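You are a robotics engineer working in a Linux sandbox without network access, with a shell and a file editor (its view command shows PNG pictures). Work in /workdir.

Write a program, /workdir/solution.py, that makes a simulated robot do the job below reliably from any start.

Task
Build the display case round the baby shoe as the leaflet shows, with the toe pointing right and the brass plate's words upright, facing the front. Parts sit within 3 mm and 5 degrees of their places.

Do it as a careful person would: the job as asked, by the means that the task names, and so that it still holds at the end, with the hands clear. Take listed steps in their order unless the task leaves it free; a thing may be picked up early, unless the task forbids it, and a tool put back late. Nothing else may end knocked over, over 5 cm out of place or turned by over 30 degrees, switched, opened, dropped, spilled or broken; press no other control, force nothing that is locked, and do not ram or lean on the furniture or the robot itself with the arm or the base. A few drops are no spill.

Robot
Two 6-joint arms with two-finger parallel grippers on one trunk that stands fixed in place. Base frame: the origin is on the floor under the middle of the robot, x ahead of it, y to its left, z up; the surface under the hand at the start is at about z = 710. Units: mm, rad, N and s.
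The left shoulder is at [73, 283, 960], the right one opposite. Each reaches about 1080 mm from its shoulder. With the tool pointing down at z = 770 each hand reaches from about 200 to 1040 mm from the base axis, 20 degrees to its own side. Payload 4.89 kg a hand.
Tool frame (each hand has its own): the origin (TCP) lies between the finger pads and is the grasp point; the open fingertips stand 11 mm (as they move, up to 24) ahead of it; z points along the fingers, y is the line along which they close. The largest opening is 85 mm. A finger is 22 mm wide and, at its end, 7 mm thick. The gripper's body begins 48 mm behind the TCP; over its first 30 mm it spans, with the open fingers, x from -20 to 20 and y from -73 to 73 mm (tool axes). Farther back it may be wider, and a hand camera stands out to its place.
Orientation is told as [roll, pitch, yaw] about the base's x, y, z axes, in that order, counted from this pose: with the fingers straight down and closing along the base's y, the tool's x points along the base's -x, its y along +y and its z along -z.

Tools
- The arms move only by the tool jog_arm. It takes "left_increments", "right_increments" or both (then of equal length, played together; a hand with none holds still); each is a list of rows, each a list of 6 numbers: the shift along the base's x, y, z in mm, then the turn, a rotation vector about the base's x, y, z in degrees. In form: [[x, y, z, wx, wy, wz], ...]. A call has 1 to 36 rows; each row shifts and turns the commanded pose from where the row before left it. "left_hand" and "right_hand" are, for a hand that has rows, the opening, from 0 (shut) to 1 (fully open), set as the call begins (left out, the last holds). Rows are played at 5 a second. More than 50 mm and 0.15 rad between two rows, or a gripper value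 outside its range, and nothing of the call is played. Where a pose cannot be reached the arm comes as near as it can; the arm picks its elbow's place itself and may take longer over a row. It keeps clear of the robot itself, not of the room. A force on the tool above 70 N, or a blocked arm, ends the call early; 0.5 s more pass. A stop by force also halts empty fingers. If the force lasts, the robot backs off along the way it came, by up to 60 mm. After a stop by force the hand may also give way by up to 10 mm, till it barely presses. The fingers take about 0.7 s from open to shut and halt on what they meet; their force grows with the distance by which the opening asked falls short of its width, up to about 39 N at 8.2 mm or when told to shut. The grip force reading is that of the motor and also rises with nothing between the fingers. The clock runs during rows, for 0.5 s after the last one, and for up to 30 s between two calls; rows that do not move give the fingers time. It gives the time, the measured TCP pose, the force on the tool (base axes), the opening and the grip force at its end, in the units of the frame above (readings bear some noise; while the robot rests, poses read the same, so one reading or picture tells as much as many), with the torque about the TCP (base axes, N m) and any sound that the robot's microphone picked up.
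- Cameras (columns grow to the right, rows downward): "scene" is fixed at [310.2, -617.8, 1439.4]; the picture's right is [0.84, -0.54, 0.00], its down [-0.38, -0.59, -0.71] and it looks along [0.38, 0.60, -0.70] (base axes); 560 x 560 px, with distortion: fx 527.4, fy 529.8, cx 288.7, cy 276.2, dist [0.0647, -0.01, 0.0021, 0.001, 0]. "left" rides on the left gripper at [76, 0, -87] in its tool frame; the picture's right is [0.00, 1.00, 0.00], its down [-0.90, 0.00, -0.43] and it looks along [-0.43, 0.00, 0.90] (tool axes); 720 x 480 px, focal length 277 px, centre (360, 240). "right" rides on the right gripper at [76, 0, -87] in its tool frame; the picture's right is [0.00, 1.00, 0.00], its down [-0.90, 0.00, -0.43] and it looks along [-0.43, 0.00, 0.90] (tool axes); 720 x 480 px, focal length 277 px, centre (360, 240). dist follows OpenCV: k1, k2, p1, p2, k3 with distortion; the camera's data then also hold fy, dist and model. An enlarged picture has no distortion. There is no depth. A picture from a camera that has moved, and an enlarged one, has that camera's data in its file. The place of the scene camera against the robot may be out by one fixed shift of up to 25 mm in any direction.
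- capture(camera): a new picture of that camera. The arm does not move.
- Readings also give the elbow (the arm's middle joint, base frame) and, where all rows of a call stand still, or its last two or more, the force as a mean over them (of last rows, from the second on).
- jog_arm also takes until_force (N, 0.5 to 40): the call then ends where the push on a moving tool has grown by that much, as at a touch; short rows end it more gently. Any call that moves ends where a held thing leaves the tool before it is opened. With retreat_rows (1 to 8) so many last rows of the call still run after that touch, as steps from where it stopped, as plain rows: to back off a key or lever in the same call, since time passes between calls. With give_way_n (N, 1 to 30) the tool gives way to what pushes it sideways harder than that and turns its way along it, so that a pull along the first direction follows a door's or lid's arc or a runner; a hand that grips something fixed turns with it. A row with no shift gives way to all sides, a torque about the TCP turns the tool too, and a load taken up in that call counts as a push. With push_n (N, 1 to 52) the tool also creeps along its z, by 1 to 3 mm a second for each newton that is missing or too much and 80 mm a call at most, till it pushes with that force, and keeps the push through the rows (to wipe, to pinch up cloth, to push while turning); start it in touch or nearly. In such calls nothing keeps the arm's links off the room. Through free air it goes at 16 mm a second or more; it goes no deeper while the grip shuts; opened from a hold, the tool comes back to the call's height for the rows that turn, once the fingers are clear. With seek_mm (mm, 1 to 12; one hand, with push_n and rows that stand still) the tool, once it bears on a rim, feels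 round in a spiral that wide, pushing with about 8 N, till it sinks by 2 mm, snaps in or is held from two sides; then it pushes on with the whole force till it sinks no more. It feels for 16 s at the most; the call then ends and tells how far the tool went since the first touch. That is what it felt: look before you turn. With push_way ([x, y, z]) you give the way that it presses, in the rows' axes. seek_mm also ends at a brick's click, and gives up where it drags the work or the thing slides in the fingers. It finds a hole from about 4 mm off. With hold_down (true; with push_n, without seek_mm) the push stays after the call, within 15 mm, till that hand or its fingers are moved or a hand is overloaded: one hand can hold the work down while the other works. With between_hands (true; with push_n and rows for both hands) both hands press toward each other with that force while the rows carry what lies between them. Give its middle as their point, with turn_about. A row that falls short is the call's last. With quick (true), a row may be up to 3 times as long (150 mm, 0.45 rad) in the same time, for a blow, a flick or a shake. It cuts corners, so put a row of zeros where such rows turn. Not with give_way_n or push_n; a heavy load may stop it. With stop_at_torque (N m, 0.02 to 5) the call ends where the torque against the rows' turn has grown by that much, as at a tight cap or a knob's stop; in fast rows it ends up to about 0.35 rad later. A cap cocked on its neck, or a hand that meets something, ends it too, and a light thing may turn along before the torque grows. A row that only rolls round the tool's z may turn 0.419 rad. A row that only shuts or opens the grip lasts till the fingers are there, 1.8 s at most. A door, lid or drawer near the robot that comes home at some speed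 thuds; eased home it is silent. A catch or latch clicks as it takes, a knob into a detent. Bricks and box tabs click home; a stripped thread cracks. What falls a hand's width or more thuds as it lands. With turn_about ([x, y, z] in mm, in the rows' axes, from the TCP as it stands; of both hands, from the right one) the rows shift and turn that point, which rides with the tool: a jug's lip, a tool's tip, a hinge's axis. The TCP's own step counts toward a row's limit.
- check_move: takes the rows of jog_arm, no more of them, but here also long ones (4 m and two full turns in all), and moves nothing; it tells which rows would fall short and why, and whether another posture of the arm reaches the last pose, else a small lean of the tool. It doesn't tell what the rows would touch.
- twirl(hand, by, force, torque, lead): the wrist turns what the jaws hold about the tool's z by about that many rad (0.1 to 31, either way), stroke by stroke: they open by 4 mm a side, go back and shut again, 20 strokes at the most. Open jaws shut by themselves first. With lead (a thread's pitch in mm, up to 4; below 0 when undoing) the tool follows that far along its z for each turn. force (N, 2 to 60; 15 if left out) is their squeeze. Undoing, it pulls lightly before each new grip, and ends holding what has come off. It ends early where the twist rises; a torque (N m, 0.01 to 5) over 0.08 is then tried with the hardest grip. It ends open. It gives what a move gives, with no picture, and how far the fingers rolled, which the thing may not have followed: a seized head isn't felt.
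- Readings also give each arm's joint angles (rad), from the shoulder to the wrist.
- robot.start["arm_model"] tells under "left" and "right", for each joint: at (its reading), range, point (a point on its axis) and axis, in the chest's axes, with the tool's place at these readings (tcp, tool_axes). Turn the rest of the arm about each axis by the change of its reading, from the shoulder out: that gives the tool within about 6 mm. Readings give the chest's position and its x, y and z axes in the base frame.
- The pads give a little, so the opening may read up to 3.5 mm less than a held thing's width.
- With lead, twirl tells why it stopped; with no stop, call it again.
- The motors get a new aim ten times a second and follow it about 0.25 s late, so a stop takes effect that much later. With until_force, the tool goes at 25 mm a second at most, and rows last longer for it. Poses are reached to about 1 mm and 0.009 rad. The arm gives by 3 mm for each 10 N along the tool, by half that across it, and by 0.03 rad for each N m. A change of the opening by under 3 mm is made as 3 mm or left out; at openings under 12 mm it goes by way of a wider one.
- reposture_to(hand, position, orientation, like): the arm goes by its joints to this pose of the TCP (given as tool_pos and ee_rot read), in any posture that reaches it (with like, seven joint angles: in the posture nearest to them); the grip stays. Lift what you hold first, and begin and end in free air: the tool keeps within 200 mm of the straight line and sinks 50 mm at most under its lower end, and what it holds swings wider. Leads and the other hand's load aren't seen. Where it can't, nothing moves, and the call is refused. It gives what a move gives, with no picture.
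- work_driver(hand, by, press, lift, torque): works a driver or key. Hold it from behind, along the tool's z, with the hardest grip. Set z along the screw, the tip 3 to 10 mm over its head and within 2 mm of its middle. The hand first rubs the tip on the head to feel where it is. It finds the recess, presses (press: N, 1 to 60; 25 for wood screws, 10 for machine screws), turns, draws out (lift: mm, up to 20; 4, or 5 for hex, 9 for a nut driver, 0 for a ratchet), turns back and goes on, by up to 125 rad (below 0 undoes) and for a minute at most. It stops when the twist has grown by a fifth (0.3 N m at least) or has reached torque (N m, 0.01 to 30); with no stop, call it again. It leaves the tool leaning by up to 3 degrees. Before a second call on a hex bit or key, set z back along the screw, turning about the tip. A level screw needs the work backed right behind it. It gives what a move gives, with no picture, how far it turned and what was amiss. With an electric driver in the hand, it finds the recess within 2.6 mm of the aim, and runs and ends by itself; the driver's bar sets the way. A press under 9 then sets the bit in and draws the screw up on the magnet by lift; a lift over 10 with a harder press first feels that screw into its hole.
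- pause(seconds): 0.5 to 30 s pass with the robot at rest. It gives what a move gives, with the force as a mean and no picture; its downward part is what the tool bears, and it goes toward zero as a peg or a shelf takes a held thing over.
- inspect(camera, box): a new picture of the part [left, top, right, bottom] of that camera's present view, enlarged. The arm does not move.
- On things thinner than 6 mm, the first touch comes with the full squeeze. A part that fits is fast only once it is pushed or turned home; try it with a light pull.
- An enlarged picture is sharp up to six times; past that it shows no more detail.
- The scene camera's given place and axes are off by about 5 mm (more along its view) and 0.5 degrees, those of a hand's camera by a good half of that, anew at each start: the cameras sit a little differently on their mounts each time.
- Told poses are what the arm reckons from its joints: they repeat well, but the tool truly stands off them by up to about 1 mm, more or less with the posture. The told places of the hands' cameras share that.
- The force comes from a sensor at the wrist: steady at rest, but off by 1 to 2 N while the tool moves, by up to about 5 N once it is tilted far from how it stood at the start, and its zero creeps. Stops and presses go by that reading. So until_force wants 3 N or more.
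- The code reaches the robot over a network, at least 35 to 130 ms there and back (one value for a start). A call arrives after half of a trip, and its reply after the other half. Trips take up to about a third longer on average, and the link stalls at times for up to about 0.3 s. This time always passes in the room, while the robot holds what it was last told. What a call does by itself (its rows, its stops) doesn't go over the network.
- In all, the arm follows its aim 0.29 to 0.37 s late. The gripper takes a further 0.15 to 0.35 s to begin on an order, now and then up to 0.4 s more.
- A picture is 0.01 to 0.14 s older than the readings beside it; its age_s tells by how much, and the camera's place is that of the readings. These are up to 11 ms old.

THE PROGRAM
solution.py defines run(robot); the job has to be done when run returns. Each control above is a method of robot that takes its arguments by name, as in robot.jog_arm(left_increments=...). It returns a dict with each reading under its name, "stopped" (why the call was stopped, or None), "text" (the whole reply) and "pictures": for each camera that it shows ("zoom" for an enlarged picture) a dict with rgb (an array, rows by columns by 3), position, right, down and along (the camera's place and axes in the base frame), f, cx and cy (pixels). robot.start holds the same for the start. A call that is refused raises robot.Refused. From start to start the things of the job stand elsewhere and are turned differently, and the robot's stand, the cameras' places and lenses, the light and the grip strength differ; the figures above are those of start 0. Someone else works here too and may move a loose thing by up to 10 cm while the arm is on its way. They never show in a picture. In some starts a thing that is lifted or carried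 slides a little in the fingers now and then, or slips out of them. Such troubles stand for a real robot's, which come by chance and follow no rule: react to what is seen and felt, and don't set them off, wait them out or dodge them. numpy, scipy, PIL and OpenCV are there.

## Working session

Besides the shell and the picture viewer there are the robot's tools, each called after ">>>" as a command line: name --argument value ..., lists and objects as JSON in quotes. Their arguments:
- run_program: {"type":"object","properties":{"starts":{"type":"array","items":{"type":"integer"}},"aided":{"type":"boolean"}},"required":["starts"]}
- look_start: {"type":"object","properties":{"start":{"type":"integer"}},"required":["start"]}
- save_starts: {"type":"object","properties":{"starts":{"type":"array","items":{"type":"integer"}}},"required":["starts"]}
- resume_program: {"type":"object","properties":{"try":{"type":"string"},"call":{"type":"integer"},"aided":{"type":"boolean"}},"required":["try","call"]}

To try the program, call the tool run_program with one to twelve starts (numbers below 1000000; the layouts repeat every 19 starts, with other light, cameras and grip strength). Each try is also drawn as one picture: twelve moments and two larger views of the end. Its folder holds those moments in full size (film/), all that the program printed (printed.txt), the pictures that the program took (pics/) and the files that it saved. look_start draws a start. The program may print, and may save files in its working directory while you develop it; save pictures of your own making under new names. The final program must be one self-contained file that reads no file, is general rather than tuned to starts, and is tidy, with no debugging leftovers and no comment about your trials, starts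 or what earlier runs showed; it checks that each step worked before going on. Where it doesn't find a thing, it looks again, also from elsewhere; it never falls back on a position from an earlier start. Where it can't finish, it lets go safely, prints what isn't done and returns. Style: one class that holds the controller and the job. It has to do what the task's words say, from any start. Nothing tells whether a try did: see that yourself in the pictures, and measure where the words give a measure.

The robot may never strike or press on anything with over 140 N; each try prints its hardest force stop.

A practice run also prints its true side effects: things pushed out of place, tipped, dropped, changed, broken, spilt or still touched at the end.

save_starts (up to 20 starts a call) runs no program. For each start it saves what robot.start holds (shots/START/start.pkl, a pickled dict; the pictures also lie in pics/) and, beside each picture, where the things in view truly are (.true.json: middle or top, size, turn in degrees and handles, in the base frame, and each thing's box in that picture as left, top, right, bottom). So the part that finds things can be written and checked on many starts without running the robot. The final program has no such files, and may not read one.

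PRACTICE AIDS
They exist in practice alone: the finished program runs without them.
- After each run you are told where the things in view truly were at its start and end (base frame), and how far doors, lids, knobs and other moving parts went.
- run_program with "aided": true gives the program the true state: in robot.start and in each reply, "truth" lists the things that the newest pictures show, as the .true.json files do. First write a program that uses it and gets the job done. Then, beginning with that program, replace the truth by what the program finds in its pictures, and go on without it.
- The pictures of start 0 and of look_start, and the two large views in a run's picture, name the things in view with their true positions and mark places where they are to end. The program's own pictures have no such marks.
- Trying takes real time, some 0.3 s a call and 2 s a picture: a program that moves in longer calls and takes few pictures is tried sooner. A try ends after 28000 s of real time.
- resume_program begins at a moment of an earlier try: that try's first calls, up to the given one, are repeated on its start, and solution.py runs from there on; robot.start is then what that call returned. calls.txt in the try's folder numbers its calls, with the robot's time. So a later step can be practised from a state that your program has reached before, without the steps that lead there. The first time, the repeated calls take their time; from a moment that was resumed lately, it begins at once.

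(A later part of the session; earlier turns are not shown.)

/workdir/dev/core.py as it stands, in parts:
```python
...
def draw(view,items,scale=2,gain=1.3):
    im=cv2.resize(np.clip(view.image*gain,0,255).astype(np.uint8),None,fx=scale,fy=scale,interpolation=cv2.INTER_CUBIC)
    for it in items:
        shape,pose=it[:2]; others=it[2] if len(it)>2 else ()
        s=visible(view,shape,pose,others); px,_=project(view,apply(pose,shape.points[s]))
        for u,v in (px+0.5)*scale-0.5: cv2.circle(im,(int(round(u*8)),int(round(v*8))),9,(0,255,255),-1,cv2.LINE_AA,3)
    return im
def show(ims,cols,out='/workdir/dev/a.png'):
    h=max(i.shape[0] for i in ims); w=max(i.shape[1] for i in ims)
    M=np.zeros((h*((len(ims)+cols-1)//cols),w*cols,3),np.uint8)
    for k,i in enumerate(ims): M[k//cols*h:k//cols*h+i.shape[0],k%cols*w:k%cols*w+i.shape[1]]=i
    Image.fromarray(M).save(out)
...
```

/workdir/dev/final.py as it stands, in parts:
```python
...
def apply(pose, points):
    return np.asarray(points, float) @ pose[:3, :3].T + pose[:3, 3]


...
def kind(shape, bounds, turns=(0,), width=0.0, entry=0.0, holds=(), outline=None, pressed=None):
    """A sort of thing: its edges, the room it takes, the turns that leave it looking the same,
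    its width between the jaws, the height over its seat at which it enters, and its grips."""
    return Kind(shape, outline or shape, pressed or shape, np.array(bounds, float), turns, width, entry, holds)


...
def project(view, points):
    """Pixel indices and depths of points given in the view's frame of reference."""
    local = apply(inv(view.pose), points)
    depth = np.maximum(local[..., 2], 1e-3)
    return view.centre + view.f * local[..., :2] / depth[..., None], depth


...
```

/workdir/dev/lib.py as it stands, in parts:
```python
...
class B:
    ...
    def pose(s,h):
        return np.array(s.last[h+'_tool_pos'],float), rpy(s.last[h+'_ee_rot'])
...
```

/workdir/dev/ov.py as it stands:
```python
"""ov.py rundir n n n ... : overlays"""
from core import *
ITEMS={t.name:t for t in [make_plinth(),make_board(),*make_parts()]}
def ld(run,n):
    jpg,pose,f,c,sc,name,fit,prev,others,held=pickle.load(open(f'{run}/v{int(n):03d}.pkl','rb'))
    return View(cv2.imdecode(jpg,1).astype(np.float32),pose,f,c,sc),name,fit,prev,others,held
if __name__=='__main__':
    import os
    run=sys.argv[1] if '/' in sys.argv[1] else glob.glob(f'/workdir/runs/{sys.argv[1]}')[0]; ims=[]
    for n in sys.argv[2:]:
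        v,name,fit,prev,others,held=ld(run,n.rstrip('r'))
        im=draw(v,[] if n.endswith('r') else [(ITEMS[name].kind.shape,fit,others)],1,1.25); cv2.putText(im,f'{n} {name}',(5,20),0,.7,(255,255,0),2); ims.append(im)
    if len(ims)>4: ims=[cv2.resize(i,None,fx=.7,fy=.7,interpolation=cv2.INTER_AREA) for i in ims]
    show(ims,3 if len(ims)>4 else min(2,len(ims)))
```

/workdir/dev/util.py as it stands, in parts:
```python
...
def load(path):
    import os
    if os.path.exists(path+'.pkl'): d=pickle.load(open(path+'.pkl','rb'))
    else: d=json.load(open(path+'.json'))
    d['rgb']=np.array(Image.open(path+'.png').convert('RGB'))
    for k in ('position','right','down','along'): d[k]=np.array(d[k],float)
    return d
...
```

```bash
cd /workdir && sed -n '1,/^Traceback/p' runs/016_start0/log.txt | cut -c1-170
```

```text
> install right pane c286
    c289 t=550 l d=[0. 0. 0.] at [720.5 235.9 890.1 | y-89.0 t24.9] F [0.2, -0.2, 0.9] w 16.8 left_hand=0.20 
  #1 ok  right pane s=0.69 n=268 p=0.92 [720.2 231.1 718.7 | y0.7 t0.2] [ 0.35  4.44  0.43  0.   -0.3  -0.31]
    c291 t=553 l d=[ -0.22   5.13 -39.3 ] at [720.4 241.1 850.8 | y-89.0 t24.9] F [0.8, 0.4, 1.2] w 16.8 
  #2 ok  right pane s=0.69 n=268 p=0.89 [720.3 228.3 718.8 | y0.7 t0.2] [ 0.04 -2.84  0.09  0.02  0.03 -0.02]
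    c293 t=554 l d=[ 0.02 -2.96  0.11] at [720.2 237.8 850.9 | y-89.0 t24.9] F [0.2, 0.4, 1.4] w 16.8 
    c294 t=558 l d=[  0.22   0.34 -35.2 ] at [720.5 237.9 816.3 | y-89.0 t24.9] F [0.4, 0.1, 0.9] w 16.8 
    c295 t=560 l d=[0. 0. 0.] at [720.6 237.9 816.4 | y-89.0 t24.9] F [0.8, 0.2, 0.9] w 2.7 left_hand=0.00 
> line_up c298
  #3 ok  right pane s=0.89 n=210 p=0.19 [777.5 -89.9 845.7 | y90.3 t0.1] [  53.07 -318.57  127.71   -0.33   -0.03   89.63]
  #4 ok  right pane s=0.65 n=200 p=0.52 [776.0 -90.3 848.0 | y90.5 t0.4] [-0.39  1.48  2.34 -0.    0.29  0.17]
  #5 ok  plinth s=0.86 n=427 p=0.51 [776.8 -0.5 734.7 | y0.5 t0.1] [ 0.17  0.31  0.26  0.04 -0.03  0.01]
    c304 t=580 l d=[ 1.71  1.81 -3.3 ] at [769.5 -88.1 939.6 | y0.5 t25.0] F [-0.8, 0.7, -1.0] w 2.7 
  #6 ok  right pane s=0.89 n=210 p=0.22 [779.4 -88.6 843.1 | y90.4 t0.2] [ 1.71 -3.46 -4.86  0.03 -0.21 -0.11]
  #7 ok  right pane s=0.71 n=190 p=0.63 [778.7 -88.5 844.6 | y90.8 t0.4] [ 0.06  0.68  1.49 -0.    0.24  0.43]
  #8 ok  plinth s=0.87 n=441 p=0.44 [777.0 -0.7 734.5 | y0.5 t0.1] [ 0.13 -0.19 -0.12  0.01 -0.03 -0.03]
> insert c309
    c310 t=592 l d=[-5.2  -0.73 -5.18] at [764.2 -88.4 933.8 | y0.3 t28.4] F [-0.6, 0.5, -0.9] w 2.7 
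    c311 t=595 l d=[ 0.   0.  -6.5] at [764.1 -88.4 928.7 | y0.3 t28.6] F [-0.8, 1.2, 1.1] w 2.7 
    c312 t=597 l d=[-2.8  -0.03 -0.  ] at [762.0 -88.7 928.4 | y0.3 t28.7] F [-0.1, 0.7, 2.0] w 2.7 
    c313 t=598 l d=[ 0.  0. -6.] at [761.8 -88.6 928.1 | y0.4 t28.9] F [-0.1, 0.7, 1.5] w 2.7 STOP row 5 (left hand): touch
< insert False [-0.08  0.17 99.42]
> line_up c314
  #9 ok  right pane s=0.90 n=220 p=0.12 [777.1 -88.9 842.7 | y90.6 t3.1] [-0.32  1.65 -1.92 -3.04 -0.09 -0.16]
  #10 ok  right pane s=0.73 n=187 p=0.59 [774.7 -89.3 842.8 | y90.8 t3.1] [-0.33  2.43  0.22  0.01  0.16  0.18]
  #11 ok  plinth s=0.90 n=426 p=0.54 [777.0 -0.6 734.9 | y0.5 t0.1] [ 0.03  0.09  0.33  0.02 -0.01  0.03]
    c320 t=612 l d=[ 8.21 -0.03  2.59] at [769.9 -88.5 940.9 | y-0.3 t25.7] F [-0.3, 0.8, -0.8] w 2.7 
  #12 ok  right pane s=0.86 n=215 p=0.20 [780.7 -87.9 844.5 | y90.0 t0.8] [ 1.28 -6.15  1.36  2.46 -0.92 -0.85]
  #13 ok  right pane s=0.73 n=192 p=0.57 [780.9 -88.1 843.3 | y90.3 t0.7] [-0.25 -0.13 -1.14 -0.01  0.26  0.34]
  #14 ok  plinth s=0.84 n=428 p=0.49 [776.9 -0.6 734.6 | y0.5 t0.1] [-0.09  0.04 -0.26  0.02 -0.01 -0.  ]
    c326 t=624 l d=[-2.18 -0.15  1.32] at [767.7 -88.7 942.4 | y0.2 t24.8] F [0.2, 1.0, -1.2] w 2.7 
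  #15 ok  right pane s=0.93 n=210 p=0.15 [777.2 -88.2 846.0 | y90.4 t0.4] [-0.04  3.65  2.72  0.74 -0.15  0.11]
  #16 ok  right pane s=0.73 n=192 p=0.55 [777.5 -88.5 845.0 | y90.8 t0.1] [-0.33 -0.3  -1.02 -0.01  0.3   0.31]
  #17 ok  plinth s=0.85 n=429 p=0.54 [777.0 -0.7 734.6 | y0.5 t0.1] [ 0.03 -0.14 -0.    0.01 -0.02 -0.01]
> insert c331
    c332 t=636 l d=[-4.51 -0.22 -5.64] at [763.4 -89.1 936.9 | y-0.1 t28.4] F [-0.1, 1.1, -1.3] w 2.7 
    c333 t=638 l d=[ 0.   0.  -6.5] at [763.2 -89.2 930.3 | y-0.1 t28.4] F [-0.1, 1.1, -0.9] w 2.7 
    c334 t=640 l d=[-2.8  -0.03 -0.01] at [761.1 -88.9 930.3 | y-0.1 t28.4] F [0.0, 0.8, -0.7] w 2.7 
    c335 t=643 l d=[ 0.  0. -6.] at [760.6 -88.8 924.2 | y-0.1 t28.4] F [0.0, 0.9, -0.7] w 2.7 
    c336 t=645 l d=[ 6.96 -0.11 -3.28] at [767.7 -88.7 921.1 | y0.0 t24.9] F [-0.4, 0.7, -1.1] w 2.7 
    c337 t=650 l d=[  0.     0.   -84.16] at [767.9 -88.7 838.0 | y0.0 t24.9] F [-0.3, 0.7, -1.2] w 2.7 
    c338 t=654 l d=[ 0.    0.   -9.56] at [767.9 -88.8 832.3 | y0.0 t24.9] F [-0.2, 1.1, 0.1] w 2.7 STOP row 12 (left hand): touch
< insert True [-0.04 -0.1   0.36]
    c339 t=656 l d=[0. 0. 0.] at [767.9 -88.8 832.3 | y0.0 t24.9] F [-0.2, 0.9, -1.2] w 16.8 left_hand=0.20 
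> check left right pane c341
    c342 t=662 l d=[0. 0. 0.] at [767.7 -88.7 889.9 | y0.0 t24.9] F [-0.2, 1.0, -1.0] w 85.2 left_hand=1.00 
  #18 ok  plinth s=0.88 n=385 p=0.54 [776.9 -0.7 734.6 | y0.6 t0.1] [-0.03  0.03 -0.02  0.01  0.01  0.03]
  #19 BAD right pane s=0.62 n=58 p=0.07 [777.8 -91.7 734.5 | y90.2 t0.1] [-3.02 -0.   -0.01 -0.   -0.03 -0.31]
! check: it is not seen in its place
! install: it is not seen in its place
> recover c344
> install right pane c346
    c349 t=678 r d=[0. 0. 0.] at [766.1 -89.3 890.0 | y0.3 t24.7] F [0.2, -2.3, 0.0] w 17.2 right_hand=0.20 
  #20 ok  right pane s=0.74 n=145 p=0.86 [774.1 -87.6 736.9 | y90.0 t0.2] [ 1.18  3.7   2.38 -0.01  0.22 -0.55]
    c351 t=680 r d=[ -2.3    2.03 -20.98] at [763.6 -87.1 869.0 | y0.2 t25.4] F [0.5, -2.1, -0.1] w 17.2 
  #21 ok  right pane s=0.81 n=124 p=0.86 [772.3 -87.5 737.1 | y90.1 t0.2] [ 0.1   1.79  0.15 -0.01 -0.04  0.12]
    c353 t=682 r d=[-1.6  -0.14  0.16] at [762.1 -87.4 869.2 | y0.2 t25.4] F [0.8, -2.4, 0.0] w 17.2 
    c354 t=685 r d=[ -0.1    0.16 -35.28] at [761.9 -87.3 835.1 | y0.2 t25.4] F [0.8, -2.2, -0.2] w 17.2 
    c355 t=687 r d=[0. 0. 0.] at [761.9 -87.4 835.2 | y-0.2 t25.4] F [1.0, -2.6, 0.1] w 2.7 right_hand=0.00 
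> line_up c358
  #22 ok  right pane s=0.97 n=218 p=0.69 [781.3 -90.3 843.3 | y89.9 t0.2] [ -3.09  -9.26 106.24   0.13   0.05  -0.18]
  #23 ok  right pane s=0.69 n=213 p=0.56 [780.2 -88.2 842.4 | y89.6 t0.3] [ 2.06  1.07 -0.89 -0.   -0.44 -0.28]
  #24 ok  plinth s=0.88 n=419 p=0.67 [776.6 0.7 732.9 | y0.6 t0.1] [-0.34  1.39 -1.69 -0.01  0.04  0.02]
    c364 t=704 r d=[-2.9   1.11  0.4 ] at [762.9 -88.1 944.3 | y0.9 t25.2] F [0.5, -2.3, -0.9] w 2.7 
  #25 ok  right pane s=0.94 n=221 p=0.74 [778.1 -89.2 845.0 | y90.6 t0.7] [-1.01  2.13  2.6   0.01  0.94  1.  ]
  #26 ok  right pane s=0.66 n=220 p=0.47 [776.2 -88.4 845.7 | y90.7 t0.4] [ 0.87  1.93  0.65  0.   -0.29  0.05]
  #27 ok  plinth s=0.86 n=443 p=0.77 [776.7 0.6 732.9 | y0.6 t0.1] [ 0.09 -0.1   0.03  0.01 -0.01 -0.03]
    c370 t=715 r d=[ 1.19  0.27 -2.83] at [764.5 -88.1 941.7 | y0.6 t25.1] F [0.7, -2.1, -0.2] w 2.7 
  #28 ok  right pane s=0.94 n=220 p=0.71 [778.7 -87.1 842.4 | y90.6 t0.5] [ 1.28 -2.56 -3.31  0.35 -0.79 -0.08]
  #29 ok  right pane s=0.79 n=221 p=0.48 [778.8 -86.6 839.7 | y90.9 t0.5] [ 0.48 -0.14 -2.66 -0.12 -0.01  0.25]
  #30 ok  plinth s=0.87 n=444 p=0.79 [776.7 0.5 733.2 | y0.6 t0.1] [ 0.04 -0.13  0.24 -0.01 -0.01  0.02]
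    c376 t=726 r d=[-1.84 -0.22  3.35] at [762.6 -88.4 944.4 | y0.3 t25.5] F [0.5, -2.2, -1.0] w 2.7 
  #31 ok  right pane s=0.83 n=223 p=0.87 [778.0 -88.5 843.0 | y90.2 t0.2] [-1.86  0.89  3.36 -0.44  0.47 -0.7 ]
  #32 ok  right pane s=0.72 n=220 p=0.50 [776.7 -87.5 845.2 | y90.3 t0.2] [ 0.98  1.27  2.14  0.   -0.18  0.13]
  #33 ok  plinth s=0.87 n=448 p=0.66 [776.5 0.4 732.9 | y0.5 t0.1] [-0.16 -0.07 -0.27  0.    0.02 -0.03]
> insert c381
    c382 t=737 r d=[-3.5  -0.12 -7.61] at [759.1 -88.1 937.6 | y0.8 t28.8] F [1.1, -2.6, -0.4] w 2.7 
    c384 t=740 r d=[-0.32 -0.34 -4.19] at [758.9 -88.7 936.6 | y0.8 t28.7] F [0.5, -2.3, -0.5] w 2.7 
    c385 t=743 r d=[ 0.   0.  -6.5] at [758.8 -88.9 931.1 | y0.8 t29.0] F [0.4, -2.3, 2.3] w 2.7 
    c386 t=745 r d=[-2.8  -0.03 -0.  ] at [756.3 -88.7 931.1 | y0.8 t29.1] F [1.0, -2.5, 2.1] w 2.7 
    c387 t=746 r d=[ 0.  0. -6.] at [756.1 -88.5 930.8 | y0.8 t29.3] F [1.0, -2.4, 1.5] w 2.7 STOP row 6 (right hand): touch
< insert False [-0.12  0.48 99.99]
> line_up c388
  #34 ok  right pane s=0.94 n=225 p=0.66 [776.4 -87.9 843.2 | y90.5 t3.6] [-0.43  0.27 -1.97 -3.38  0.09  0.17]
  #35 ok  right pane s=0.74 n=222 p=0.47 [772.7 -87.8 842.7 | y90.8 t3.6] [ 0.17  3.8  -0.28  0.    0.13  0.37]
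  #36 ok  plinth s=0.90 n=431 p=0.58 [776.4 0.6 732.8 | y0.6 t0.0] [-0.12  0.19 -0.05 -0.03  0.02  0.02]
    c394 t=760 r d=[10.7   0.27  0.97] at [766.9 -88.3 941.0 | y0.8 t25.3] F [0.4, -2.1, -0.5] w 2.7 
  #37 ok  right pane s=0.93 n=222 p=0.61 [781.4 -87.8 841.1 | y90.4 t0.3] [-0.1  -8.57 -2.17  3.83 -0.32 -0.38]
  #38 ok  right pane s=0.71 n=212 p=0.47 [781.7 -87.3 839.5 | y90.7 t0.3] [ 0.44 -0.33 -1.6  -0.01  0.25  0.25]
  #39 ok  plinth s=0.87 n=433 p=0.66 [776.5 0.7 733.0 | y0.6 t0.0] [ 0.13  0.1   0.17 -0.01  0.03  0.01]
    c400 t=771 r d=[-4.23  0.03  3.56] at [762.3 -88.7 944.5 | y0.8 t25.3] F [1.1, -2.1, -0.9] w 2.7 
  #40 ok  right pane s=0.96 n=221 p=0.74 [778.3 -89.7 844.9 | y90.8 t0.8] [-2.36  3.43  5.43 -0.58  0.63  0.09]
  #41 ok  right pane s=0.73 n=220 p=0.50 [776.1 -88.0 845.5 | y90.8 t0.3] [ 1.72  2.13  0.62  0.   -0.57 -0.03]
  #42 ok  plinth s=0.92 n=446 p=0.80 [776.6 0.5 732.8 | y0.6 t0.0] [ 0.04 -0.2  -0.17 -0.01 -0.02 -0.02]
> insert c405
    c406 t=783 r d=[-2.64  0.35 -7.91] at [759.7 -88.5 937.3 | y0.1 t28.4] F [0.9, -2.5, -0.7] w 2.7 
    c407 t=786 r d=[ 0.   0.  -6.5] at [759.6 -88.3 931.7 | y0.1 t28.6] F [0.7, -2.3, 1.5] w 2.7 
    c408 t=788 r d=[-2.8  -0.03 -0.  ] at [757.1 -88.2 931.6 | y0.1 t28.8] F [1.2, -2.4, 2.4] w 2.7 
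    c409 t=789 r d=[ 0.  0. -6.] at [756.8 -88.0 931.4 | y0.2 t28.9] F [1.2, -2.4, 1.1] w 2.7 STOP row 5 (right hand): touch
< insert False [  0.15   0.65 100.69]
> line_up c410
  #43 ok  right pane s=0.96 n=223 p=0.69 [776.8 -87.1 842.6 | y89.9 t3.0] [ 0.86 -0.62 -2.9  -2.71 -0.5  -0.86]
  #44 ok  right pane s=0.74 n=221 p=0.52 [776.9 -86.9 839.7 | y90.2 t3.0] [ 0.22 -0.02 -2.9  -0.01  0.12  0.28]
  #45 ok  plinth s=0.90 n=438 p=0.58 [776.5 0.5 733.1 | y0.5 t0.0] [-0.11 -0.02  0.26  0.01 -0.   -0.02]
    c416 t=802 r d=[ 5.68 -0.2   4.32] at [762.7 -88.5 944.6 | y0.7 t25.4] F [0.5, -1.7, -1.3] w 2.7 
  #46 ok  right pane s=0.82 n=223 p=0.88 [778.2 -88.2 843.2 | y90.6 t0.2] [-1.23 -1.44  3.47  2.88  0.34  0.38]
  #47 ok  right pane s=0.70 n=212 p=0.54 [777.8 -87.3 843.4 | y90.7 t0.2] [ 0.85  0.36  0.18 -0.01 -0.09  0.12]
  #48 ok  plinth s=0.89 n=436 p=0.62 [776.4 0.8 733.0 | y0.6 t0.0] [-0.03  0.29 -0.12  0.   -0.01  0.01]
> insert c421
    c422 t=814 r d=[-4.91  0.08 -5.86] at [757.9 -88.1 938.4 | y0.8 t28.4] F [0.8, -2.0, -0.6] w 2.7 
    c423 t=816 r d=[ 0.   0.  -6.5] at [758.1 -88.1 932.0 | y0.8 t28.4] F [0.6, -2.4, -0.6] w 2.7 
    c424 t=818 r d=[-2.8  -0.03 -0.  ] at [755.4 -88.4 931.8 | y0.8 t28.4] F [0.8, -1.9, -0.9] w 2.7 
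    c425 t=821 r d=[ 0.  0. -6.] at [755.1 -88.5 926.2 | y0.8 t28.4] F [0.6, -2.1, -0.4] w 2.7 
    c426 t=823 r d=[ 7.28  0.23 -2.99] at [762.2 -87.9 923.1 | y0.4 t25.3] F [0.7, -2.1, -0.7] w 2.7 
    c427 t=828 r d=[  0.     0.   -83.92] at [762.5 -88.4 838.9 | y0.4 t25.2] F [0.3, -2.0, -0.5] w 2.7 
    c428 t=831 r d=[ 0.    0.   -8.19] at [762.0 -88.3 835.1 | y0.4 t25.4] F [0.7, -1.8, 0.3] w 2.7 STOP row 12 (right hand): touch
< insert True [0.14 0.17 0.93]
    c429 t=833 r d=[0. 0. 0.] at [762.0 -88.3 835.1 | y0.4 t25.4] F [0.8, -1.9, -0.2] w 16.8 right_hand=0.20 
> check right right pane c431
    c432 t=840 r d=[0. 0. 0.] at [762.2 -88.2 889.7 | y0.4 t25.4] F [0.7, -2.0, -1.0] w 84.8 right_hand=1.00 
  #49 ok  plinth s=0.96 n=490 p=0.74 [776.8 0.5 733.2 | y0.5 t0.0] [ 0.34 -0.3   0.2  -0.01  0.02 -0.01]
  #50 ok  right pane s=0.93 n=104 p=0.89 [777.4 -87.3 733.8 | y90.5 t0.3] [-0.07 -0.15  0.86 -0.   -0.32 -0.01]
< check right pane [ 0.24  0.18  0.65 -0.02 -0.33  0.  ]
> install left pane c434
    c437 t=851 l d=[0. 0. 0.] at [719.8 355.4 890.2 | y-89.2 t24.7] F [0.2, 0.1, 0.5] w 17.2 left_hand=0.20 
  #51 ok  left pane s=0.75 n=268 p=0.92 [718.5 347.9 718.8 | y0.6 t0.1] [-0.24  1.03  0.37 -0.1  -0.04 -0.4 ]
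    c439 t=854 l d=[ -1.27   2.36 -39.31] at [717.9 357.8 850.7 | y-89.2 t24.7] F [0.1, 0.6, 0.9] w 17.2 
  #52 ok  left pane s=0.75 n=268 p=0.90 [718.5 347.7 718.8 | y0.9 t0.2] [-0.04 -0.2   0.   -0.13  0.08  0.34]
    c441 t=856 l d=[ 0.67 -0.02  0.13] at [719.3 357.9 850.8 | y-89.2 t24.7] F [0.2, -0.2, 0.4] w 17.2 
    c442 t=860 l d=[ -0.73  -0.12 -35.12] at [717.9 358.1 815.7 | y-89.2 t24.7] F [0.4, 0.5, 1.1] w 17.2 
    c443 t=862 l d=[0. 0. 0.] at [717.9 358.1 815.7 | y-89.2 t24.7] F [0.6, 0.0, 1.4] w 2.7 left_hand=0.00 
> line_up c446
  #53 ok  left pane s=0.92 n=216 p=0.12 [775.3 88.5 844.5 | y90.1 t0.4] [  52.42 -260.11  125.76    0.25   -0.36   89.19]
  #54 ok  left pane s=0.71 n=202 p=0.51 [775.5 88.1 844.2 | y90.1 t0.3] [-0.38 -0.26 -0.34 -0.01  0.11  0.01]
  #55 ok  plinth s=0.86 n=400 p=0.38 [776.9 -0.7 734.4 | y0.5 t0.0] [ 0.14 -1.13  1.25  0.   -0.01 -0.01]
> insert c451
    c452 t=882 l d=[-3.86 -0.44 -4.95] at [761.7 87.1 935.5 | y0.3 t28.2] F [0.2, 1.1, -1.0] w 2.7 
    c453 t=885 l d=[ 0.   0.  -6.5] at [761.9 87.1 929.4 | y0.4 t28.2] F [0.0, 0.8, -0.8] w 2.7 
    c454 t=886 l d=[-2.8  -0.03 -0.  ] at [759.6 87.4 929.2 | y0.4 t28.2] F [-0.3, 0.7, -1.0] w 2.7 
    c455 t=889 l d=[ 0.  0. -6.] at [759.2 87.7 923.6 | y0.3 t28.2] F [0.2, 0.6, -0.9] w 2.7 
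    c456 t=891 l d=[ 6.62 -0.4  -3.46] at [765.9 87.2 920.0 | y0.5 t24.8] F [-0.1, 0.7, -1.1] w 2.7 
    c457 t=896 l d=[  0.     0.   -83.87] at [765.8 87.2 836.3 | y0.5 t24.8] F [-0.7, 0.7, -1.0] w 2.7 
    c458 t=899 l d=[ 0.    0.   -8.67] at [765.7 87.3 831.8 | y0.5 t24.8] F [0.2, 0.6, 0.0] w 2.7 STOP row 11 (left hand): touch
< insert True [-0.08  0.29  0.67]
    c459 t=901 l d=[0. 0. 0.] at [765.7 87.3 831.8 | y0.5 t24.8] F [-0.2, 0.5, -0.5] w 16.8 left_hand=0.20 
> check left left pane c461
    c462 t=907 l d=[0. 0. 0.] at [765.5 87.1 889.9 | y0.5 t24.8] F [0.0, 0.8, -1.7] w 85.2 left_hand=1.00 
  #56 ok  plinth s=0.90 n=442 p=0.65 [776.8 -0.5 734.6 | y0.5 t0.0] [-0.12  0.11  0.12 -0.03  0.01 -0.01]
  #57 ok  left pane s=0.89 n=114 p=0.89 [775.9 88.1 735.1 | y90.8 t0.1] [ 0.75  0.17  0.7  -0.   -0.05  0.22]
< check left pane [ 0.64  0.07  0.64 -0.01 -0.08  0.24]
> install lid c464
    c467 t=919 r d=[0. 0. 0.] at [760.8 -262.3 888.7 | y9.5 t20.3] F [0.1, -1.7, -0.7] w 37.6 right_hand=0.45 
  #58 ok  lid s=0.93 n=200 p=0.90 [763.0 -260.7 717.9 | y9.4 t0.1] [-2.08  0.99  1.74 -0.07 -0.1  -0.05]
    c469 t=924 r d=[ -1.79   1.04 -95.95] at [758.7 -260.7 793.0 | y9.5 t20.3] F [0.7, -1.4, -0.3] w 37.6 
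  #59 ok  lid s=0.77 n=190 p=0.83 [763.6 -258.4 717.8 | y9.4 t0.2] [ 0.9   2.16 -0.11  0.2  -0.25 -0.01]
    c471 t=926 r d=[ 0.68  1.53 -0.32] at [759.8 -259.0 792.0 | y9.5 t20.3] F [0.5, -1.5, -0.7] w 37.6 
    c472 t=929 r d=[ -0.42  -0.17 -29.9 ] at [759.4 -258.9 762.5 | y9.5 t20.3] F [0.8, -1.6, -0.5] w 37.6 
    c473 t=931 r d=[0. 0. 0.] at [759.4 -258.8 762.7 | y9.4 t20.3] F [0.8, -1.9, -0.1] w 23.6 right_hand=0.00 
> line_up c476
  #60 ok  lid s=0.87 n=154 p=0.76 [775.4 1.1 846.1 | y0.6 t0.3] [ 54.34 254.25 127.76   0.06  -0.07  -8.77]
  #61 ok  plinth s=0.80 n=415 p=0.68 [776.2 0.4 733.1 | y0.5 t0.1] [-0.59  0.97 -1.43  0.   -0.    0.03]
    c479 t=942 r d=[ 0.77 -0.58 -3.  ] at [773.4 0.4 885.1 | y0.6 t20.6] F [0.8, -1.7, -2.2] w 23.6 
  #62 ok  lid s=0.88 n=155 p=0.75 [775.9 0.8 843.8 | y0.8 t0.3] [ 0.53 -0.26 -2.33 -0.21 -0.09  0.22]
  #63 ok  plinth s=0.79 n=401 p=0.68 [776.4 0.3 733.3 | y0.5 t0.0] [ 0.14 -0.08  0.18  0.    0.02 -0.01]
< truncated lines 165-222 >
...3.4   2.24 -2.25 -0.   -0.04 -0.04]
    c524 t=1013 r d=[ 3.33  0.48 11.43] at [772.3 1.0 899.3 | y0.4 t20.3] F [0.7, -1.0, -1.1] w 38.4 
    SHORT [772.8 -0.9 901.4 | y0.6 t20.0] [772.3 1.0 899.3 | y0.4 t20.3] ['left_mean force', 'right_mean force']
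  #73 ok  lid s=0.88 n=189 p=0.83 [776.9 0.7 824.2 | y0.6 t0.1] [-0.06 -0.23 -0.24 -0.01  0.04  0.04]
    c526 t=1014 r d=[ 0.5  -0.34 -0.52] at [773.3 0.3 898.0 | y0.4 t20.3] F [0.4, -1.5, -0.8] w 38.4 
    SHORT [773.3 -1.3 900.9 | y0.6 t20.0] [773.3 0.3 898.0 | y0.4 t20.3] ['left_mean force', 'right_mean force']
    c527 t=1018 r d=[ -0.5    0.36 -29.57] at [772.2 0.6 868.7 | y0.4 t20.3] F [0.5, -1.2, -0.6] w 38.4 
    SHORT [772.8 -0.9 871.3 | y0.6 t20.0] [772.2 0.6 868.7 | y0.4 t20.3] ['left_mean force', 'right_mean force']
    c528 t=1020 r d=[0. 0. 0.] at [772.2 0.5 868.8 | y0.4 t20.3] F [0.5, -1.3, 0.0] w 24.0 right_hand=0.00 
    SHORT [772.8 -0.9 871.3 | y0.6 t20.0] [772.2 0.5 868.8 | y0.4 t20.3] ['left_mean force', 'right_mean force']
    SHORT [772.8 -0.9 891.3 | y0.6 t20.0] [772.7 0.4 888.6 | y0.4 t20.3] ['left_mean force', 'right_mean force']
    SHORT [771.7 0.3 891.3 | y0.3 t20.3] [771.0 1.3 888.7 | y0.5 t20.6] ['left_mean force', 'right_mean force']
    SHORT [771.7 0.3 888.0 | y0.3 t20.3] [771.0 1.4 884.9 | y0.5 t20.6] ['left_mean force', 'right_mean force']
> line_up c531
  #74 ok  lid s=0.87 n=162 p=0.75 [773.2 1.1 841.2 | y0.7 t0.6] [-3.72  0.42 17.05  0.04 -0.6   0.13]
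  #75 ok  plinth s=0.80 n=395 p=0.66 [776.4 0.3 733.2 | y0.6 t0.0] [-0.12  0.07 -0.11 -0.    0.02  0.04]
    c534 t=1028 r d=[ 3.67 -0.65  2.05] at [774.7 0.8 887.0 | y0.4 t20.2] F [0.3, -1.6, -2.5] w 24.0 
    SHORT [775.4 -0.4 890.0 | y0.2 t19.7] [774.7 0.8 887.0 | y0.4 t20.2] ['left_mean force', 'right_mean force']
  #76 ok  lid s=0.87 n=160 p=0.73 [775.4 0.5 843.3 | y0.8 t0.4] [ 2.23 -0.64  2.1   0.42  0.47  0.06]
  #77 ok  plinth s=0.76 n=397 p=0.68 [776.3 0.4 733.2 | y0.5 t0.0] [-0.07  0.08 -0.02  0.01  0.01 -0.01]
> insert c536
    c537 t=1030 r d=[ 1.01  0.36 -7.11] at [775.5 1.8 880.1 | y0.1 t19.9] F [0.6, -1.4, -1.8] w 24.0 
    SHORT [776.4 -0.0 882.9 | y0.1 t19.5] [775.5 1.8 880.1 | y0.1 t19.9] ['left_mean force', 'right_mean force']
    SHORT [776.4 -0.0 886.9 | y0.1 t19.5] [775.3 2.0 883.9 | y0.1 t19.9] ['left_mean force', 'right_mean force']
    c539 t=1033 r d=[ 0.52 -0.87 -4.02] at [776.1 0.7 879.8 | y0.1 t19.9] F [0.6, -1.2, -1.8] w 24.0 
    SHORT [776.9 -0.9 882.9 | y0.1 t19.5] [776.1 0.7 879.8 | y0.1 t19.9] ['left_mean force', 'right_mean force']
    SHORT [776.9 -0.9 886.9 | y0.1 t19.5] [776.3 0.7 884.3 | y0.1 t19.9] ['left_mean force', 'right_mean force']
    c541 t=1036 r d=[-0.48  0.43 -4.42] at [775.6 1.4 879.7 | y0.1 t19.9] F [0.5, -1.3, -2.2] w 24.0 
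    SHORT [776.4 -0.5 882.5 | y0.1 t19.5] [775.6 1.4 879.7 | y0.1 t19.9] ['left_mean force', 'right_mean force']
    c542 t=1040 r d=[  0.     0.   -11.32] at [775.8 1.4 868.9 | y0.0 t20.1] F [-0.1, -1.6, 1.3] w 24.0 
    SHORT [776.4 -0.5 871.2 | y0.1 t19.5] [775.8 1.4 868.9 | y0.0 t20.1] ['left_mean force', 'right_mean force']
< insert True [ 0.16  0.43 -2.98]
    c543 t=1043 r d=[0. 0. 0.] at [775.8 1.5 867.9 | y0.2 t19.8] F [0.4, -1.3, -0.8] w 37.6 right_hand=0.45 
    SHORT [776.4 -0.5 871.2 | y0.1 t19.5] [775.8 1.5 867.9 | y0.2 t19.8] ['left_mean force', 'right_mean force']
    SHORT [776.4 -0.5 916.2 | y0.1 t19.5] [775.6 1.0 913.0 | y0.2 t19.8] ['left_mean force', 'right_mean force']
    SHORT [776.4 -0.5 916.2 | y0.1 t19.5] [775.6 1.0 912.9 | y0.2 t19.8] ['left_mean force', 'right_mean force']
> check right lid c545
    c546 t=1049 r d=[0. 0. 0.] at [775.6 1.0 912.9 | y0.2 t19.8] F [0.3, -1.4, -0.8] w 84.8 right_hand=1.00 
    SHORT [776.4 -0.5 916.2 | y0.1 t19.5] [775.6 1.0 912.9 | y0.2 t19.8] ['left_mean force', 'right_mean force']
  #78 ok  plinth s=0.96 n=181 p=0.64 [776.5 0.7 733.1 | y0.5 t0.0] [ 0.21  0.26 -0.15 -0.01 -0.02 -0.02]
  #79 ok  lid s=0.76 n=200 p=0.83 [773.9 -1.2 827.7 | y0.4 t0.1] [-2.37 -1.64 -0.51 -0.04 -0.07 -0.14]
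! check: it sits off its place
! install: it sits off its place
> recover c548
    SHORT [776.4 -0.5 916.2 | y0.1 t19.5] [775.7 1.0 912.9 | y0.2 t19.8] ['left_mean force', 'right_mean force']
> install lid c550
    SHORT [769.8 -1.2 890.0 | y0.4 t20.1] [769.3 0.2 886.0 | y0.6 t20.5] ['left_mean force', 'right_mean force']
    c552 t=1057 r d=[0. 0. 0.] at [769.3 0.3 885.9 | y0.6 t20.5] F [0.7, -1.4, -0.6] w 38.1 right_hand=0.45 
    SHORT [769.8 -1.2 890.0 | y0.4 t20.1] [769.3 0.3 885.9 | y0.6 t20.5] ['left_mean force', 'right_mean force']
  #80 ok  lid s=0.88 n=178 p=0.78 [779.1 1.9 824.6 | y0.4 t0.1] [ 5.14  3.06 -3.14 -0.    0.06  0.04]
    c554 t=1059 r d=[ 5.68  1.58 13.32] at [775.2 2.1 899.4 | y0.5 t20.1] F [0.4, -1.3, -1.0] w 38.1 
    SHORT [775.5 0.4 903.3 | y0.3 t19.6] [775.2 2.1 899.4 | y0.5 t20.1] ['left_mean force', 'right_mean force']
  #81 ok  lid s=0.89 n=189 p=0.82 [779.2 1.5 824.2 | y0.5 t0.1] [ 0.13 -0.35 -0.42 -0.01  0.03  0.07]
    c556 t=1061 r d=[-0.09 -0.55 -0.55] at [774.7 1.0 899.6 | y0.5 t20.1] F [0.7, -1.3, -1.0] w 38.1 
    SHORT [775.4 -0.2 902.8 | y0.3 t19.6] [774.7 1.0 899.6 | y0.5 t20.1] ['left_mean force', 'right_mean force']
    c557 t=1064 r d=[  0.41   0.55 -31.16] at [774.6 2.3 867.9 | y0.5 t20.1] F [0.9, -1.5, -0.3] w 38.1 
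    SHORT [775.8 0.4 871.6 | y0.3 t19.6] [774.6 2.3 867.9 | y0.5 t20.1] ['left_mean force', 'right_mean force']
    c558 t=1066 r d=[0. 0. 0.] at [774.7 2.1 867.9 | y0.5 t20.1] F [0.7, -2.2, -0.6] w 24.0 right_hand=0.00 
    SHORT [775.8 0.4 871.6 | y0.3 t19.6] [774.7 2.1 867.9 | y0.5 t20.1] ['left_mean force', 'right_mean force']
    SHORT [775.8 0.4 891.6 | y0.3 t19.6] [774.7 2.2 887.8 | y0.5 t20.1] ['left_mean force', 'right_mean force']
    SHORT [772.0 0.7 891.6 | y0.5 t20.2] [771.3 2.9 888.1 | y0.5 t20.1] ['left_mean force', 'right_mean force']
    SHORT [772.0 0.7 886.8 | y0.5 t20.2] [771.5 3.1 883.5 | y0.5 t20.1] ['left_mean force', 'right_mean force']
> line_up c561
  #82 ok  lid s=0.88 n=154 p=0.74 [775.9 3.6 840.6 | y0.6 t0.1] [-3.33  2.09 16.39  0.    0.01  0.1 ]
  #83 ok  plinth s=0.82 n=404 p=0.70 [776.4 0.5 733.1 | y0.5 t0.0] [-0.17 -0.17  0.05  0.    0.03  0.02]
    c564 t=1074 r d=[ 0.51 -3.05  2.56] at [771.9 -0.9 886.0 | y0.6 t20.5] F [0.6, -1.2, -2.4] w 24.0 
    SHORT [772.5 -2.4 889.4 | y0.5 t20.2] [771.9 -0.9 886.0 | y0.6 t20.5] ['left_mean force', 'right_mean force']
  #84 ok  lid s=0.87 n=154 p=0.73 [776.7 0.1 842.9 | y0.6 t0.6] [ 0.82 -3.48  2.32 -0.35 -0.47 -0.03]
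  #85 ok  plinth s=0.82 n=399 p=0.71 [776.6 0.4 733.2 | y0.5 t0.0] [ 0.21 -0.07  0.04  0.    0.01  0.  ]
> insert c566
    c567 t=1077 r d=[ 0.24  0.03 -6.71] at [772.0 -0.6 878.8 | y0.4 t20.3] F [0.5, -1.1, -2.1] w 24.0 
    SHORT [772.7 -2.3 882.7 | y0.3 t19.7] [772.0 -0.6 878.8 | y0.4 t20.3] ['left_mean force', 'right_mean force']
    SHORT [772.7 -2.3 886.7 | y0.3 t19.7] [772.2 -0.5 883.2 | y0.4 t20.3] ['left_mean force', 'right_mean force']
    c569 t=1080 r d=[-0.25 -0.63 -3.92] at [771.6 -1.3 879.2 | y0.4 t20.3] F [0.4, -1.3, -2.3] w 24.0 
    SHORT [772.5 -3.0 882.7 | y0.3 t19.7] [771.6 -1.3 879.2 | y0.4 t20.3] ['left_mean force', 'right_mean force']
    c570 t=1084 r d=[  0.     0.   -11.42] at [771.8 -1.4 868.2 | y0.5 t20.1] F [1.3, -0.2, 0.7] w 24.0 
    SHORT [772.5 -3.0 871.3 | y0.3 t19.7] [771.8 -1.4 868.2 | y0.5 t20.1] ['left_mean force', 'right_mean force']
< insert True [-0.29 -0.51 -3.1 ]
    c571 t=1086 r d=[0. 0. 0.] at [772.1 -1.6 867.3 | y0.5 t20.1] F [0.7, -1.3, -0.3] w 37.6 right_hand=0.45 
    SHORT [772.5 -3.0 871.3 | y0.3 t19.7] [772.1 -1.6 867.3 | y0.5 t20.1] ['left_mean force', 'right_mean force']
    SHORT [772.5 -3.0 916.3 | y0.3 t19.7] [771.9 -1.3 912.6 | y0.5 t20.0] ['left_mean force', 'right_mean force']
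    SHORT [772.5 -3.0 916.3 | y0.3 t19.7] [771.9 -1.3 912.6 | y0.5 t20.0] ['left_mean force', 'right_mean force']
> check right lid c573
    c574 t=1092 r d=[0. 0. 0.] at [771.9 -1.3 912.6 | y0.5 t20.0] F [0.5, -1.2, -0.8] w 84.8 right_hand=1.00 
    SHORT [772.5 -3.0 916.3 | y0.3 t19.7] [771.9 -1.3 912.6 | y0.5 t20.0] ['left_mean force', 'right_mean force']
  #86 ok  plinth s=0.98 n=190 p=0.67 [776.6 0.5 733.0 | y0.5 t0.0] [ 0.01  0.1  -0.11 -0.   -0.02 -0.02]
  #87 ok  lid s=0.78 n=200 p=0.81 [774.2 2.1 826.4 | y0.4 t0.0] [-2.36  1.67 -1.75  0.01  0.02 -0.09]
! check: it sits off its place
! install: it sits off its place
> recover c576
    SHORT [772.5 -3.0 916.3 | y0.3 t19.7] [771.9 -1.3 912.6 | y0.5 t20.0] ['left_mean force', 'right_mean force']
> install lid c578
    SHORT [420.0 -520.0 1000.0 | y0.0 t0.0] [419.3 -517.6 995.9 | y0.0 t0.4] ['left_mean force', 'right_mean force']
    c581 t=1108 l d=[0. 0. 0.] at [770.4 0.8 889.0 | y0.7 t19.9] F [-0.5, 0.9, -1.0] w 38.4 left_hand=0.45 
  #88 ok  lid s=0.87 n=173 p=0.83 [777.7 -0.9 825.6 | y0.5 t0.0] [ 3.52 -3.08 -0.82 -0.01 -0.04  0.01]
    c583 t=1110 l d=[ 3.24 -1.72 11.18] at [774.0 -1.2 900.1 | y0.7 t19.9] F [-0.4, 0.9, -0.8] w 38.4 
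  #89 ok  lid s=0.88 n=182 p=0.84 [777.6 -0.8 825.6 | y0.6 t0.1] [-0.13  0.11  0.04 -0.   -0.06  0.1 ]
    c585 t=1111 l d=[-0.54  0.37  0.19] at [774.0 -1.2 900.0 | y0.7 t19.9] F [-0.4, 0.6, -0.7] w 38.4 
    SHORT [772.8 0.8 901.4 | y0.5 t20.0] [774.0 -1.2 900.0 | y0.7 t19.9] ['left_mean force', 'right_mean force']
    c586 t=1115 l d=[ -0.54   0.37 -30.1 ] at [773.7 -1.0 870.4 | y0.7 t19.9] F [-0.3, 0.6, -0.4] w 38.4 
    SHORT [772.3 1.1 871.3 | y0.5 t20.0] [773.7 -1.0 870.4 | y0.7 t19.9] ['left_mean force', 'right_mean force']
    c587 t=1117 l d=[0. 0. 0.] at [773.7 -1.0 870.6 | y0.7 t19.9] F [-0.2, 0.3, -0.4] w 24.0 left_hand=0.00 
    SHORT [772.3 1.1 871.3 | y0.5 t20.0] [773.7 -1.0 870.6 | y0.7 t19.9] ['left_mean force', 'right_mean force']
    SHORT [772.3 1.1 891.3 | y0.5 t20.0] [773.6 -1.1 890.2 | y0.7 t19.9] ['left_mean force', 'right_mean force']
    SHORT [772.7 0.6 891.3 | y0.6 t19.8] [774.7 -1.3 890.6 | y0.7 t19.9] ['left_mean force', 'right_mean force']
> line_up c590
  #90 ok  lid s=0.87 n=158 p=0.78 [777.7 -0.9 842.8 | y0.6 t0.1] [ 0.05 -0.1  17.17 -0.05  0.01 -0.  ]
  #91 ok  plinth s=0.71 n=395 p=0.63 [776.8 -0.6 734.6 | y0.5 t0.0] [ 0.17 -1.12  1.52  0.02  0.02  0.02]
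> insert c592
    c593 t=1125 l d=[-0.87  0.34 -5.24] at [773.3 -0.8 881.9 | y0.7 t19.9] F [-0.5, 0.4, -2.1] w 24.0 
    c594 t=1129 l d=[  0.     0.   -11.44] at [773.6 -0.9 870.9 | y0.7 t19.9] F [0.0, 1.0, -0.3] w 24.0 
    SHORT [771.8 0.9 871.3 | y0.6 t19.8] [773.6 -0.9 870.9 | y0.7 t19.9] ['left_mean force', 'right_mean force']
< insert True [ 0.67 -0.25 -3.06]
    c595 t=1131 l d=[0. 0. 0.] at [773.6 -0.9 869.9 | y0.7 t19.9] F [-0.5, 0.9, -0.4] w 37.6 left_hand=0.45 
    SHORT [771.8 0.9 871.3 | y0.6 t19.8] [773.6 -0.9 869.9 | y0.7 t19.9] ['left_mean force', 'right_mean force']
> check left lid c597
    c598 t=1137 l d=[0. 0. 0.] at [773.2 -0.6 915.3 | y0.7 t19.9] F [0.1, 0.2, -0.9] w 85.2 left_hand=1.00 
  #92 ok  plinth s=0.95 n=131 p=0.64 [776.6 -0.5 734.6 | y0.6 t0.0] [-0.17  0.07  0.02  0.01 -0.01  0.01]
  #93 ok  lid s=0.78 n=200 p=0.86 [774.6 -3.0 827.7 | y0.5 t0.1] [-2.24 -2.4  -1.91  0.07  0.05 -0.08]
! check: it sits off its place
! install: it sits off its place
> recover c600
    SHORT [420.0 -520.0 1000.0 | y0.0 t0.0] [419.5 -517.8 995.7 | y0.0 t0.4] ['left_mean force', 'right_mean force']
> install lid c602
    SHORT [420.0 520.0 1000.0 | y0.0 t0.0] [421.4 516.9 998.3 | y0.1 t0.2] ['left_mean force', 'right_mean force']
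    SHORT [770.5 -3.1 890.0 | y0.4 t19.9] [769.4 -0.8 884.8 | y0.5 t20.0] ['left_mean force', 'right_mean force']
    c605 t=1153 r d=[0. 0. 0.] at [769.4 -0.9 884.9 | y0.5 t20.2] F [0.6, -1.5, -0.3] w 38.4 right_hand=0.45 
    SHORT [770.5 -3.1 890.0 | y0.4 t19.9] [769.4 -0.9 884.9 | y0.5 t20.2] ['left_mean force', 'right_mean force']
  #94 ok  lid s=0.91 n=178 p=0.79 [777.5 -0.2 824.3 | y0.5 t0.0] [ 2.98  2.81 -3.33 -0.04 -0.05  0.08]
    c607 t=1155 r d=[ 4.02  0.7  13.95] at [773.6 -0.3 899.4 | y0.5 t20.3] F [0.7, -1.3, -1.0] w 38.4 
    SHORT [774.5 -2.3 904.0 | y0.4 t19.9] [773.6 -0.3 899.4 | y0.5 t20.3] ['left_mean force', 'right_mean force']
  #95 ok  lid s=0.90 n=190 p=0.81 [777.6 -0.0 824.1 | y0.5 t0.0] [ 0.03  0.11 -0.22 -0.03 -0.01 -0.01]
    c609 t=1156 r d=[-0.15  0.24 -0.74] at [773.6 -0.4 898.5 | y0.5 t20.2] F [0.7, -1.3, -0.6] w 38.4 
    SHORT [774.4 -2.1 903.2 | y0.4 t19.9] [773.6 -0.4 898.5 | y0.5 t20.2] ['left_mean force', 'right_mean force']
    c610 t=1160 r d=[ -0.15   0.34 -30.11] at [773.7 0.3 869.0 | y0.5 t20.2] F [1.0, -1.2, -0.3] w 38.4 
    SHORT [774.2 -1.8 873.1 | y0.4 t19.9] [773.7 0.3 869.0 | y0.5 t20.2] ['left_mean force', 'right_mean force']
    c611 t=1162 r d=[0. 0. 0.] at [773.8 0.2 869.2 | y0.5 t20.3] F [0.8, -1.5, -0.1] w 24.0 right_hand=0.00 
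    SHORT [774.2 -1.8 873.1 | y0.4 t19.9] [773.8 0.2 869.2 | y0.5 t20.3] ['left_mean force', 'right_mean force']
    SHORT [774.2 -1.8 893.1 | y0.4 t19.9] [773.7 0.2 888.5 | y0.5 t20.2] ['left_mean force', 'right_mean force']
    SHORT [772.8 -0.5 893.1 | y0.5 t20.3] [772.9 1.1 888.6 | y0.5 t20.7] ['left_mean force', 'right_mean force']
    SHORT [772.8 -0.5 889.7 | y0.5 t20.3] [772.8 1.1 885.6 | y0.5 t20.7] ['left_mean force', 'right_mean force']
> line_up c614
  #96 ok  lid s=0.88 n=154 p=0.74 [776.8 1.4 841.2 | y0.7 t0.4] [-0.69  1.49 17.04  0.18 -0.42  0.12]
  #97 ok  plinth s=0.78 n=401 p=0.70 [776.4 0.4 733.3 | y0.5 t0.0] [-0.14  0.91 -1.34 -0.    0.01 -0.02]
> insert c616
    c617 t=1170 r d=[-0.04 -0.9  -4.86] at [772.6 0.2 880.6 | y0.6 t20.4] F [1.1, -1.2, -2.0] w 24.0 
    SHORT [772.8 -1.4 884.8 | y0.5 t19.9] [772.6 0.2 880.6 | y0.6 t20.4] ['left_mean force', 'right_mean force']
    c618 t=1174 r d=[  0.     0.   -11.38] at [772.6 -0.0 869.3 | y0.5 t20.4] F [1.5, -1.2, -0.1] w 24.0 
    SHORT [772.8 -1.4 873.4 | y0.5 t19.9] [772.6 -0.0 869.3 | y0.5 t20.4] ['left_mean force', 'right_mean force']
< insert True [-0.03 -0.18 -3.42]
    c619 t=1176 r d=[0. 0. 0.] at [772.6 0.2 868.5 | y0.5 t20.4] F [0.9, -1.5, -0.3] w 37.6 right_hand=0.45 
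    SHORT [772.8 -1.4 873.4 | y0.5 t19.9] [772.6 0.2 868.5 | y0.5 t20.4] ['left_mean force', 'right_mean force']
    SHORT [772.8 -1.4 918.4 | y0.5 t19.9] [772.6 0.3 913.4 | y0.5 t20.4] ['left_mean force', 'right_mean force']
    SHORT [772.8 -1.4 918.4 | y0.5 t19.9] [772.6 0.3 913.3 | y0.5 t20.4] ['left_mean force', 'right_mean force']
> check right lid c621
    c622 t=1182 r d=[0. 0. 0.] at [772.6 0.3 913.4 | y0.5 t20.4] F [1.1, -1.3, -0.6] w 85.2 right_hand=1.00 
    SHORT [772.8 -1.4 918.4 | y0.5 t19.9] [772.6 0.3 913.4 | y0.5 t20.4] ['left_mean force', 'right_mean force']
  #98 ok  plinth s=0.98 n=195 p=0.69 [776.4 0.2 733.1 | y0.5 t0.0] [-0.05 -0.13 -0.11 -0.01 -0.02  0.01]
  #99 ok  lid s=0.76 n=200 p=0.83 [773.9 -1.8 826.5 | y0.5 t0.1] [-2.57 -2.16 -1.74  0.02  0.07  0.  ]
! check: it sits off its place
! install: it sits off its place
Traceback (most recent call last):
```

```bash
cd /workdir/dev && cat > d9.py <<'E'
from ov import *
run='../runs/'+sys.argv[1]; ims=[]
for n in sys.argv[2:]:
    v,name,fit,prev,others,held=ld(run,n); sh=ITEMS[name].kind.shape
    a=draw(v,[(sh,fit,others)],2,1.5); b=draw(v,[],2,1.5); x=int(2*project(v,fit[:3,3])[0][0])
    ims+= [np.hstack([a[:760,x-60:x+60],b[:760,x-60:x+60]])]; print(n,apply(inv(fit),v.pose[:3,3]),v.f)
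show(ims,len(ims))
E
python d9.py 016_start0 4 7 10 16 32 41; python - <<'E'
import json,glob
t=json.load(open(glob.glob('/workdir/shots/0/pics/*scene*.true.json')[0]))
for x in (t['things'] if isinstance(t,dict) else t):
    if x['name'] in('case lid','short pane','long pane','brass plate'): print({k:v for k,v in x.items() if k not in('box',)})
E
```

```text
4 [ -1.85 112.24 142.82] 418.2
7 [ -1.57 112.68 143.34] 418.2
10 [ -1.58 111.72 144.37] 418.2
16 [ -1.75 113.79 145.88] 415.6
32 [  0.79 121.67 142.62] 437.5
41 [  0.71 120.9  142.88] 434.6
{'name': 'long pane', 'centre': [770.0, 309.0, 767.0], 'size': [165.0, 3.0, 99.0], 'yaw': -89.0, 'tilt': 0, 'foot_top_z': [718.0, 817.0]}
{'name': 'short pane', 'centre': [719.0, 348.0, 767.0], 'size': [89.0, 3.0, 99.0], 'yaw': -89.0, 'tilt': 0, 'foot_top_z': [718.0, 817.0]}
{'name': 'short pane', 'centre': [721.0, 228.0, 767.0], 'size': [89.0, 3.0, 99.0], 'yaw': -89.0, 'tilt': 0, 'foot_top_z': [718.0, 817.0]}
{'name': 'case lid', 'centre': [762.0, -261.0, 741.0], 'size': [205.0, 129.0, 37.0], 'yaw': -80.0, 'tilt': 0, 'foot_top_z': [723.0, 760.0]}
{'name': 'brass plate', 'centre': [581.0, -363.0, 734.0], 'size': [70.0, 3.0, 32.0], 'yaw': -80.0, 'tilt': 0, 'foot_top_z': [718.0, 750.0]}
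```

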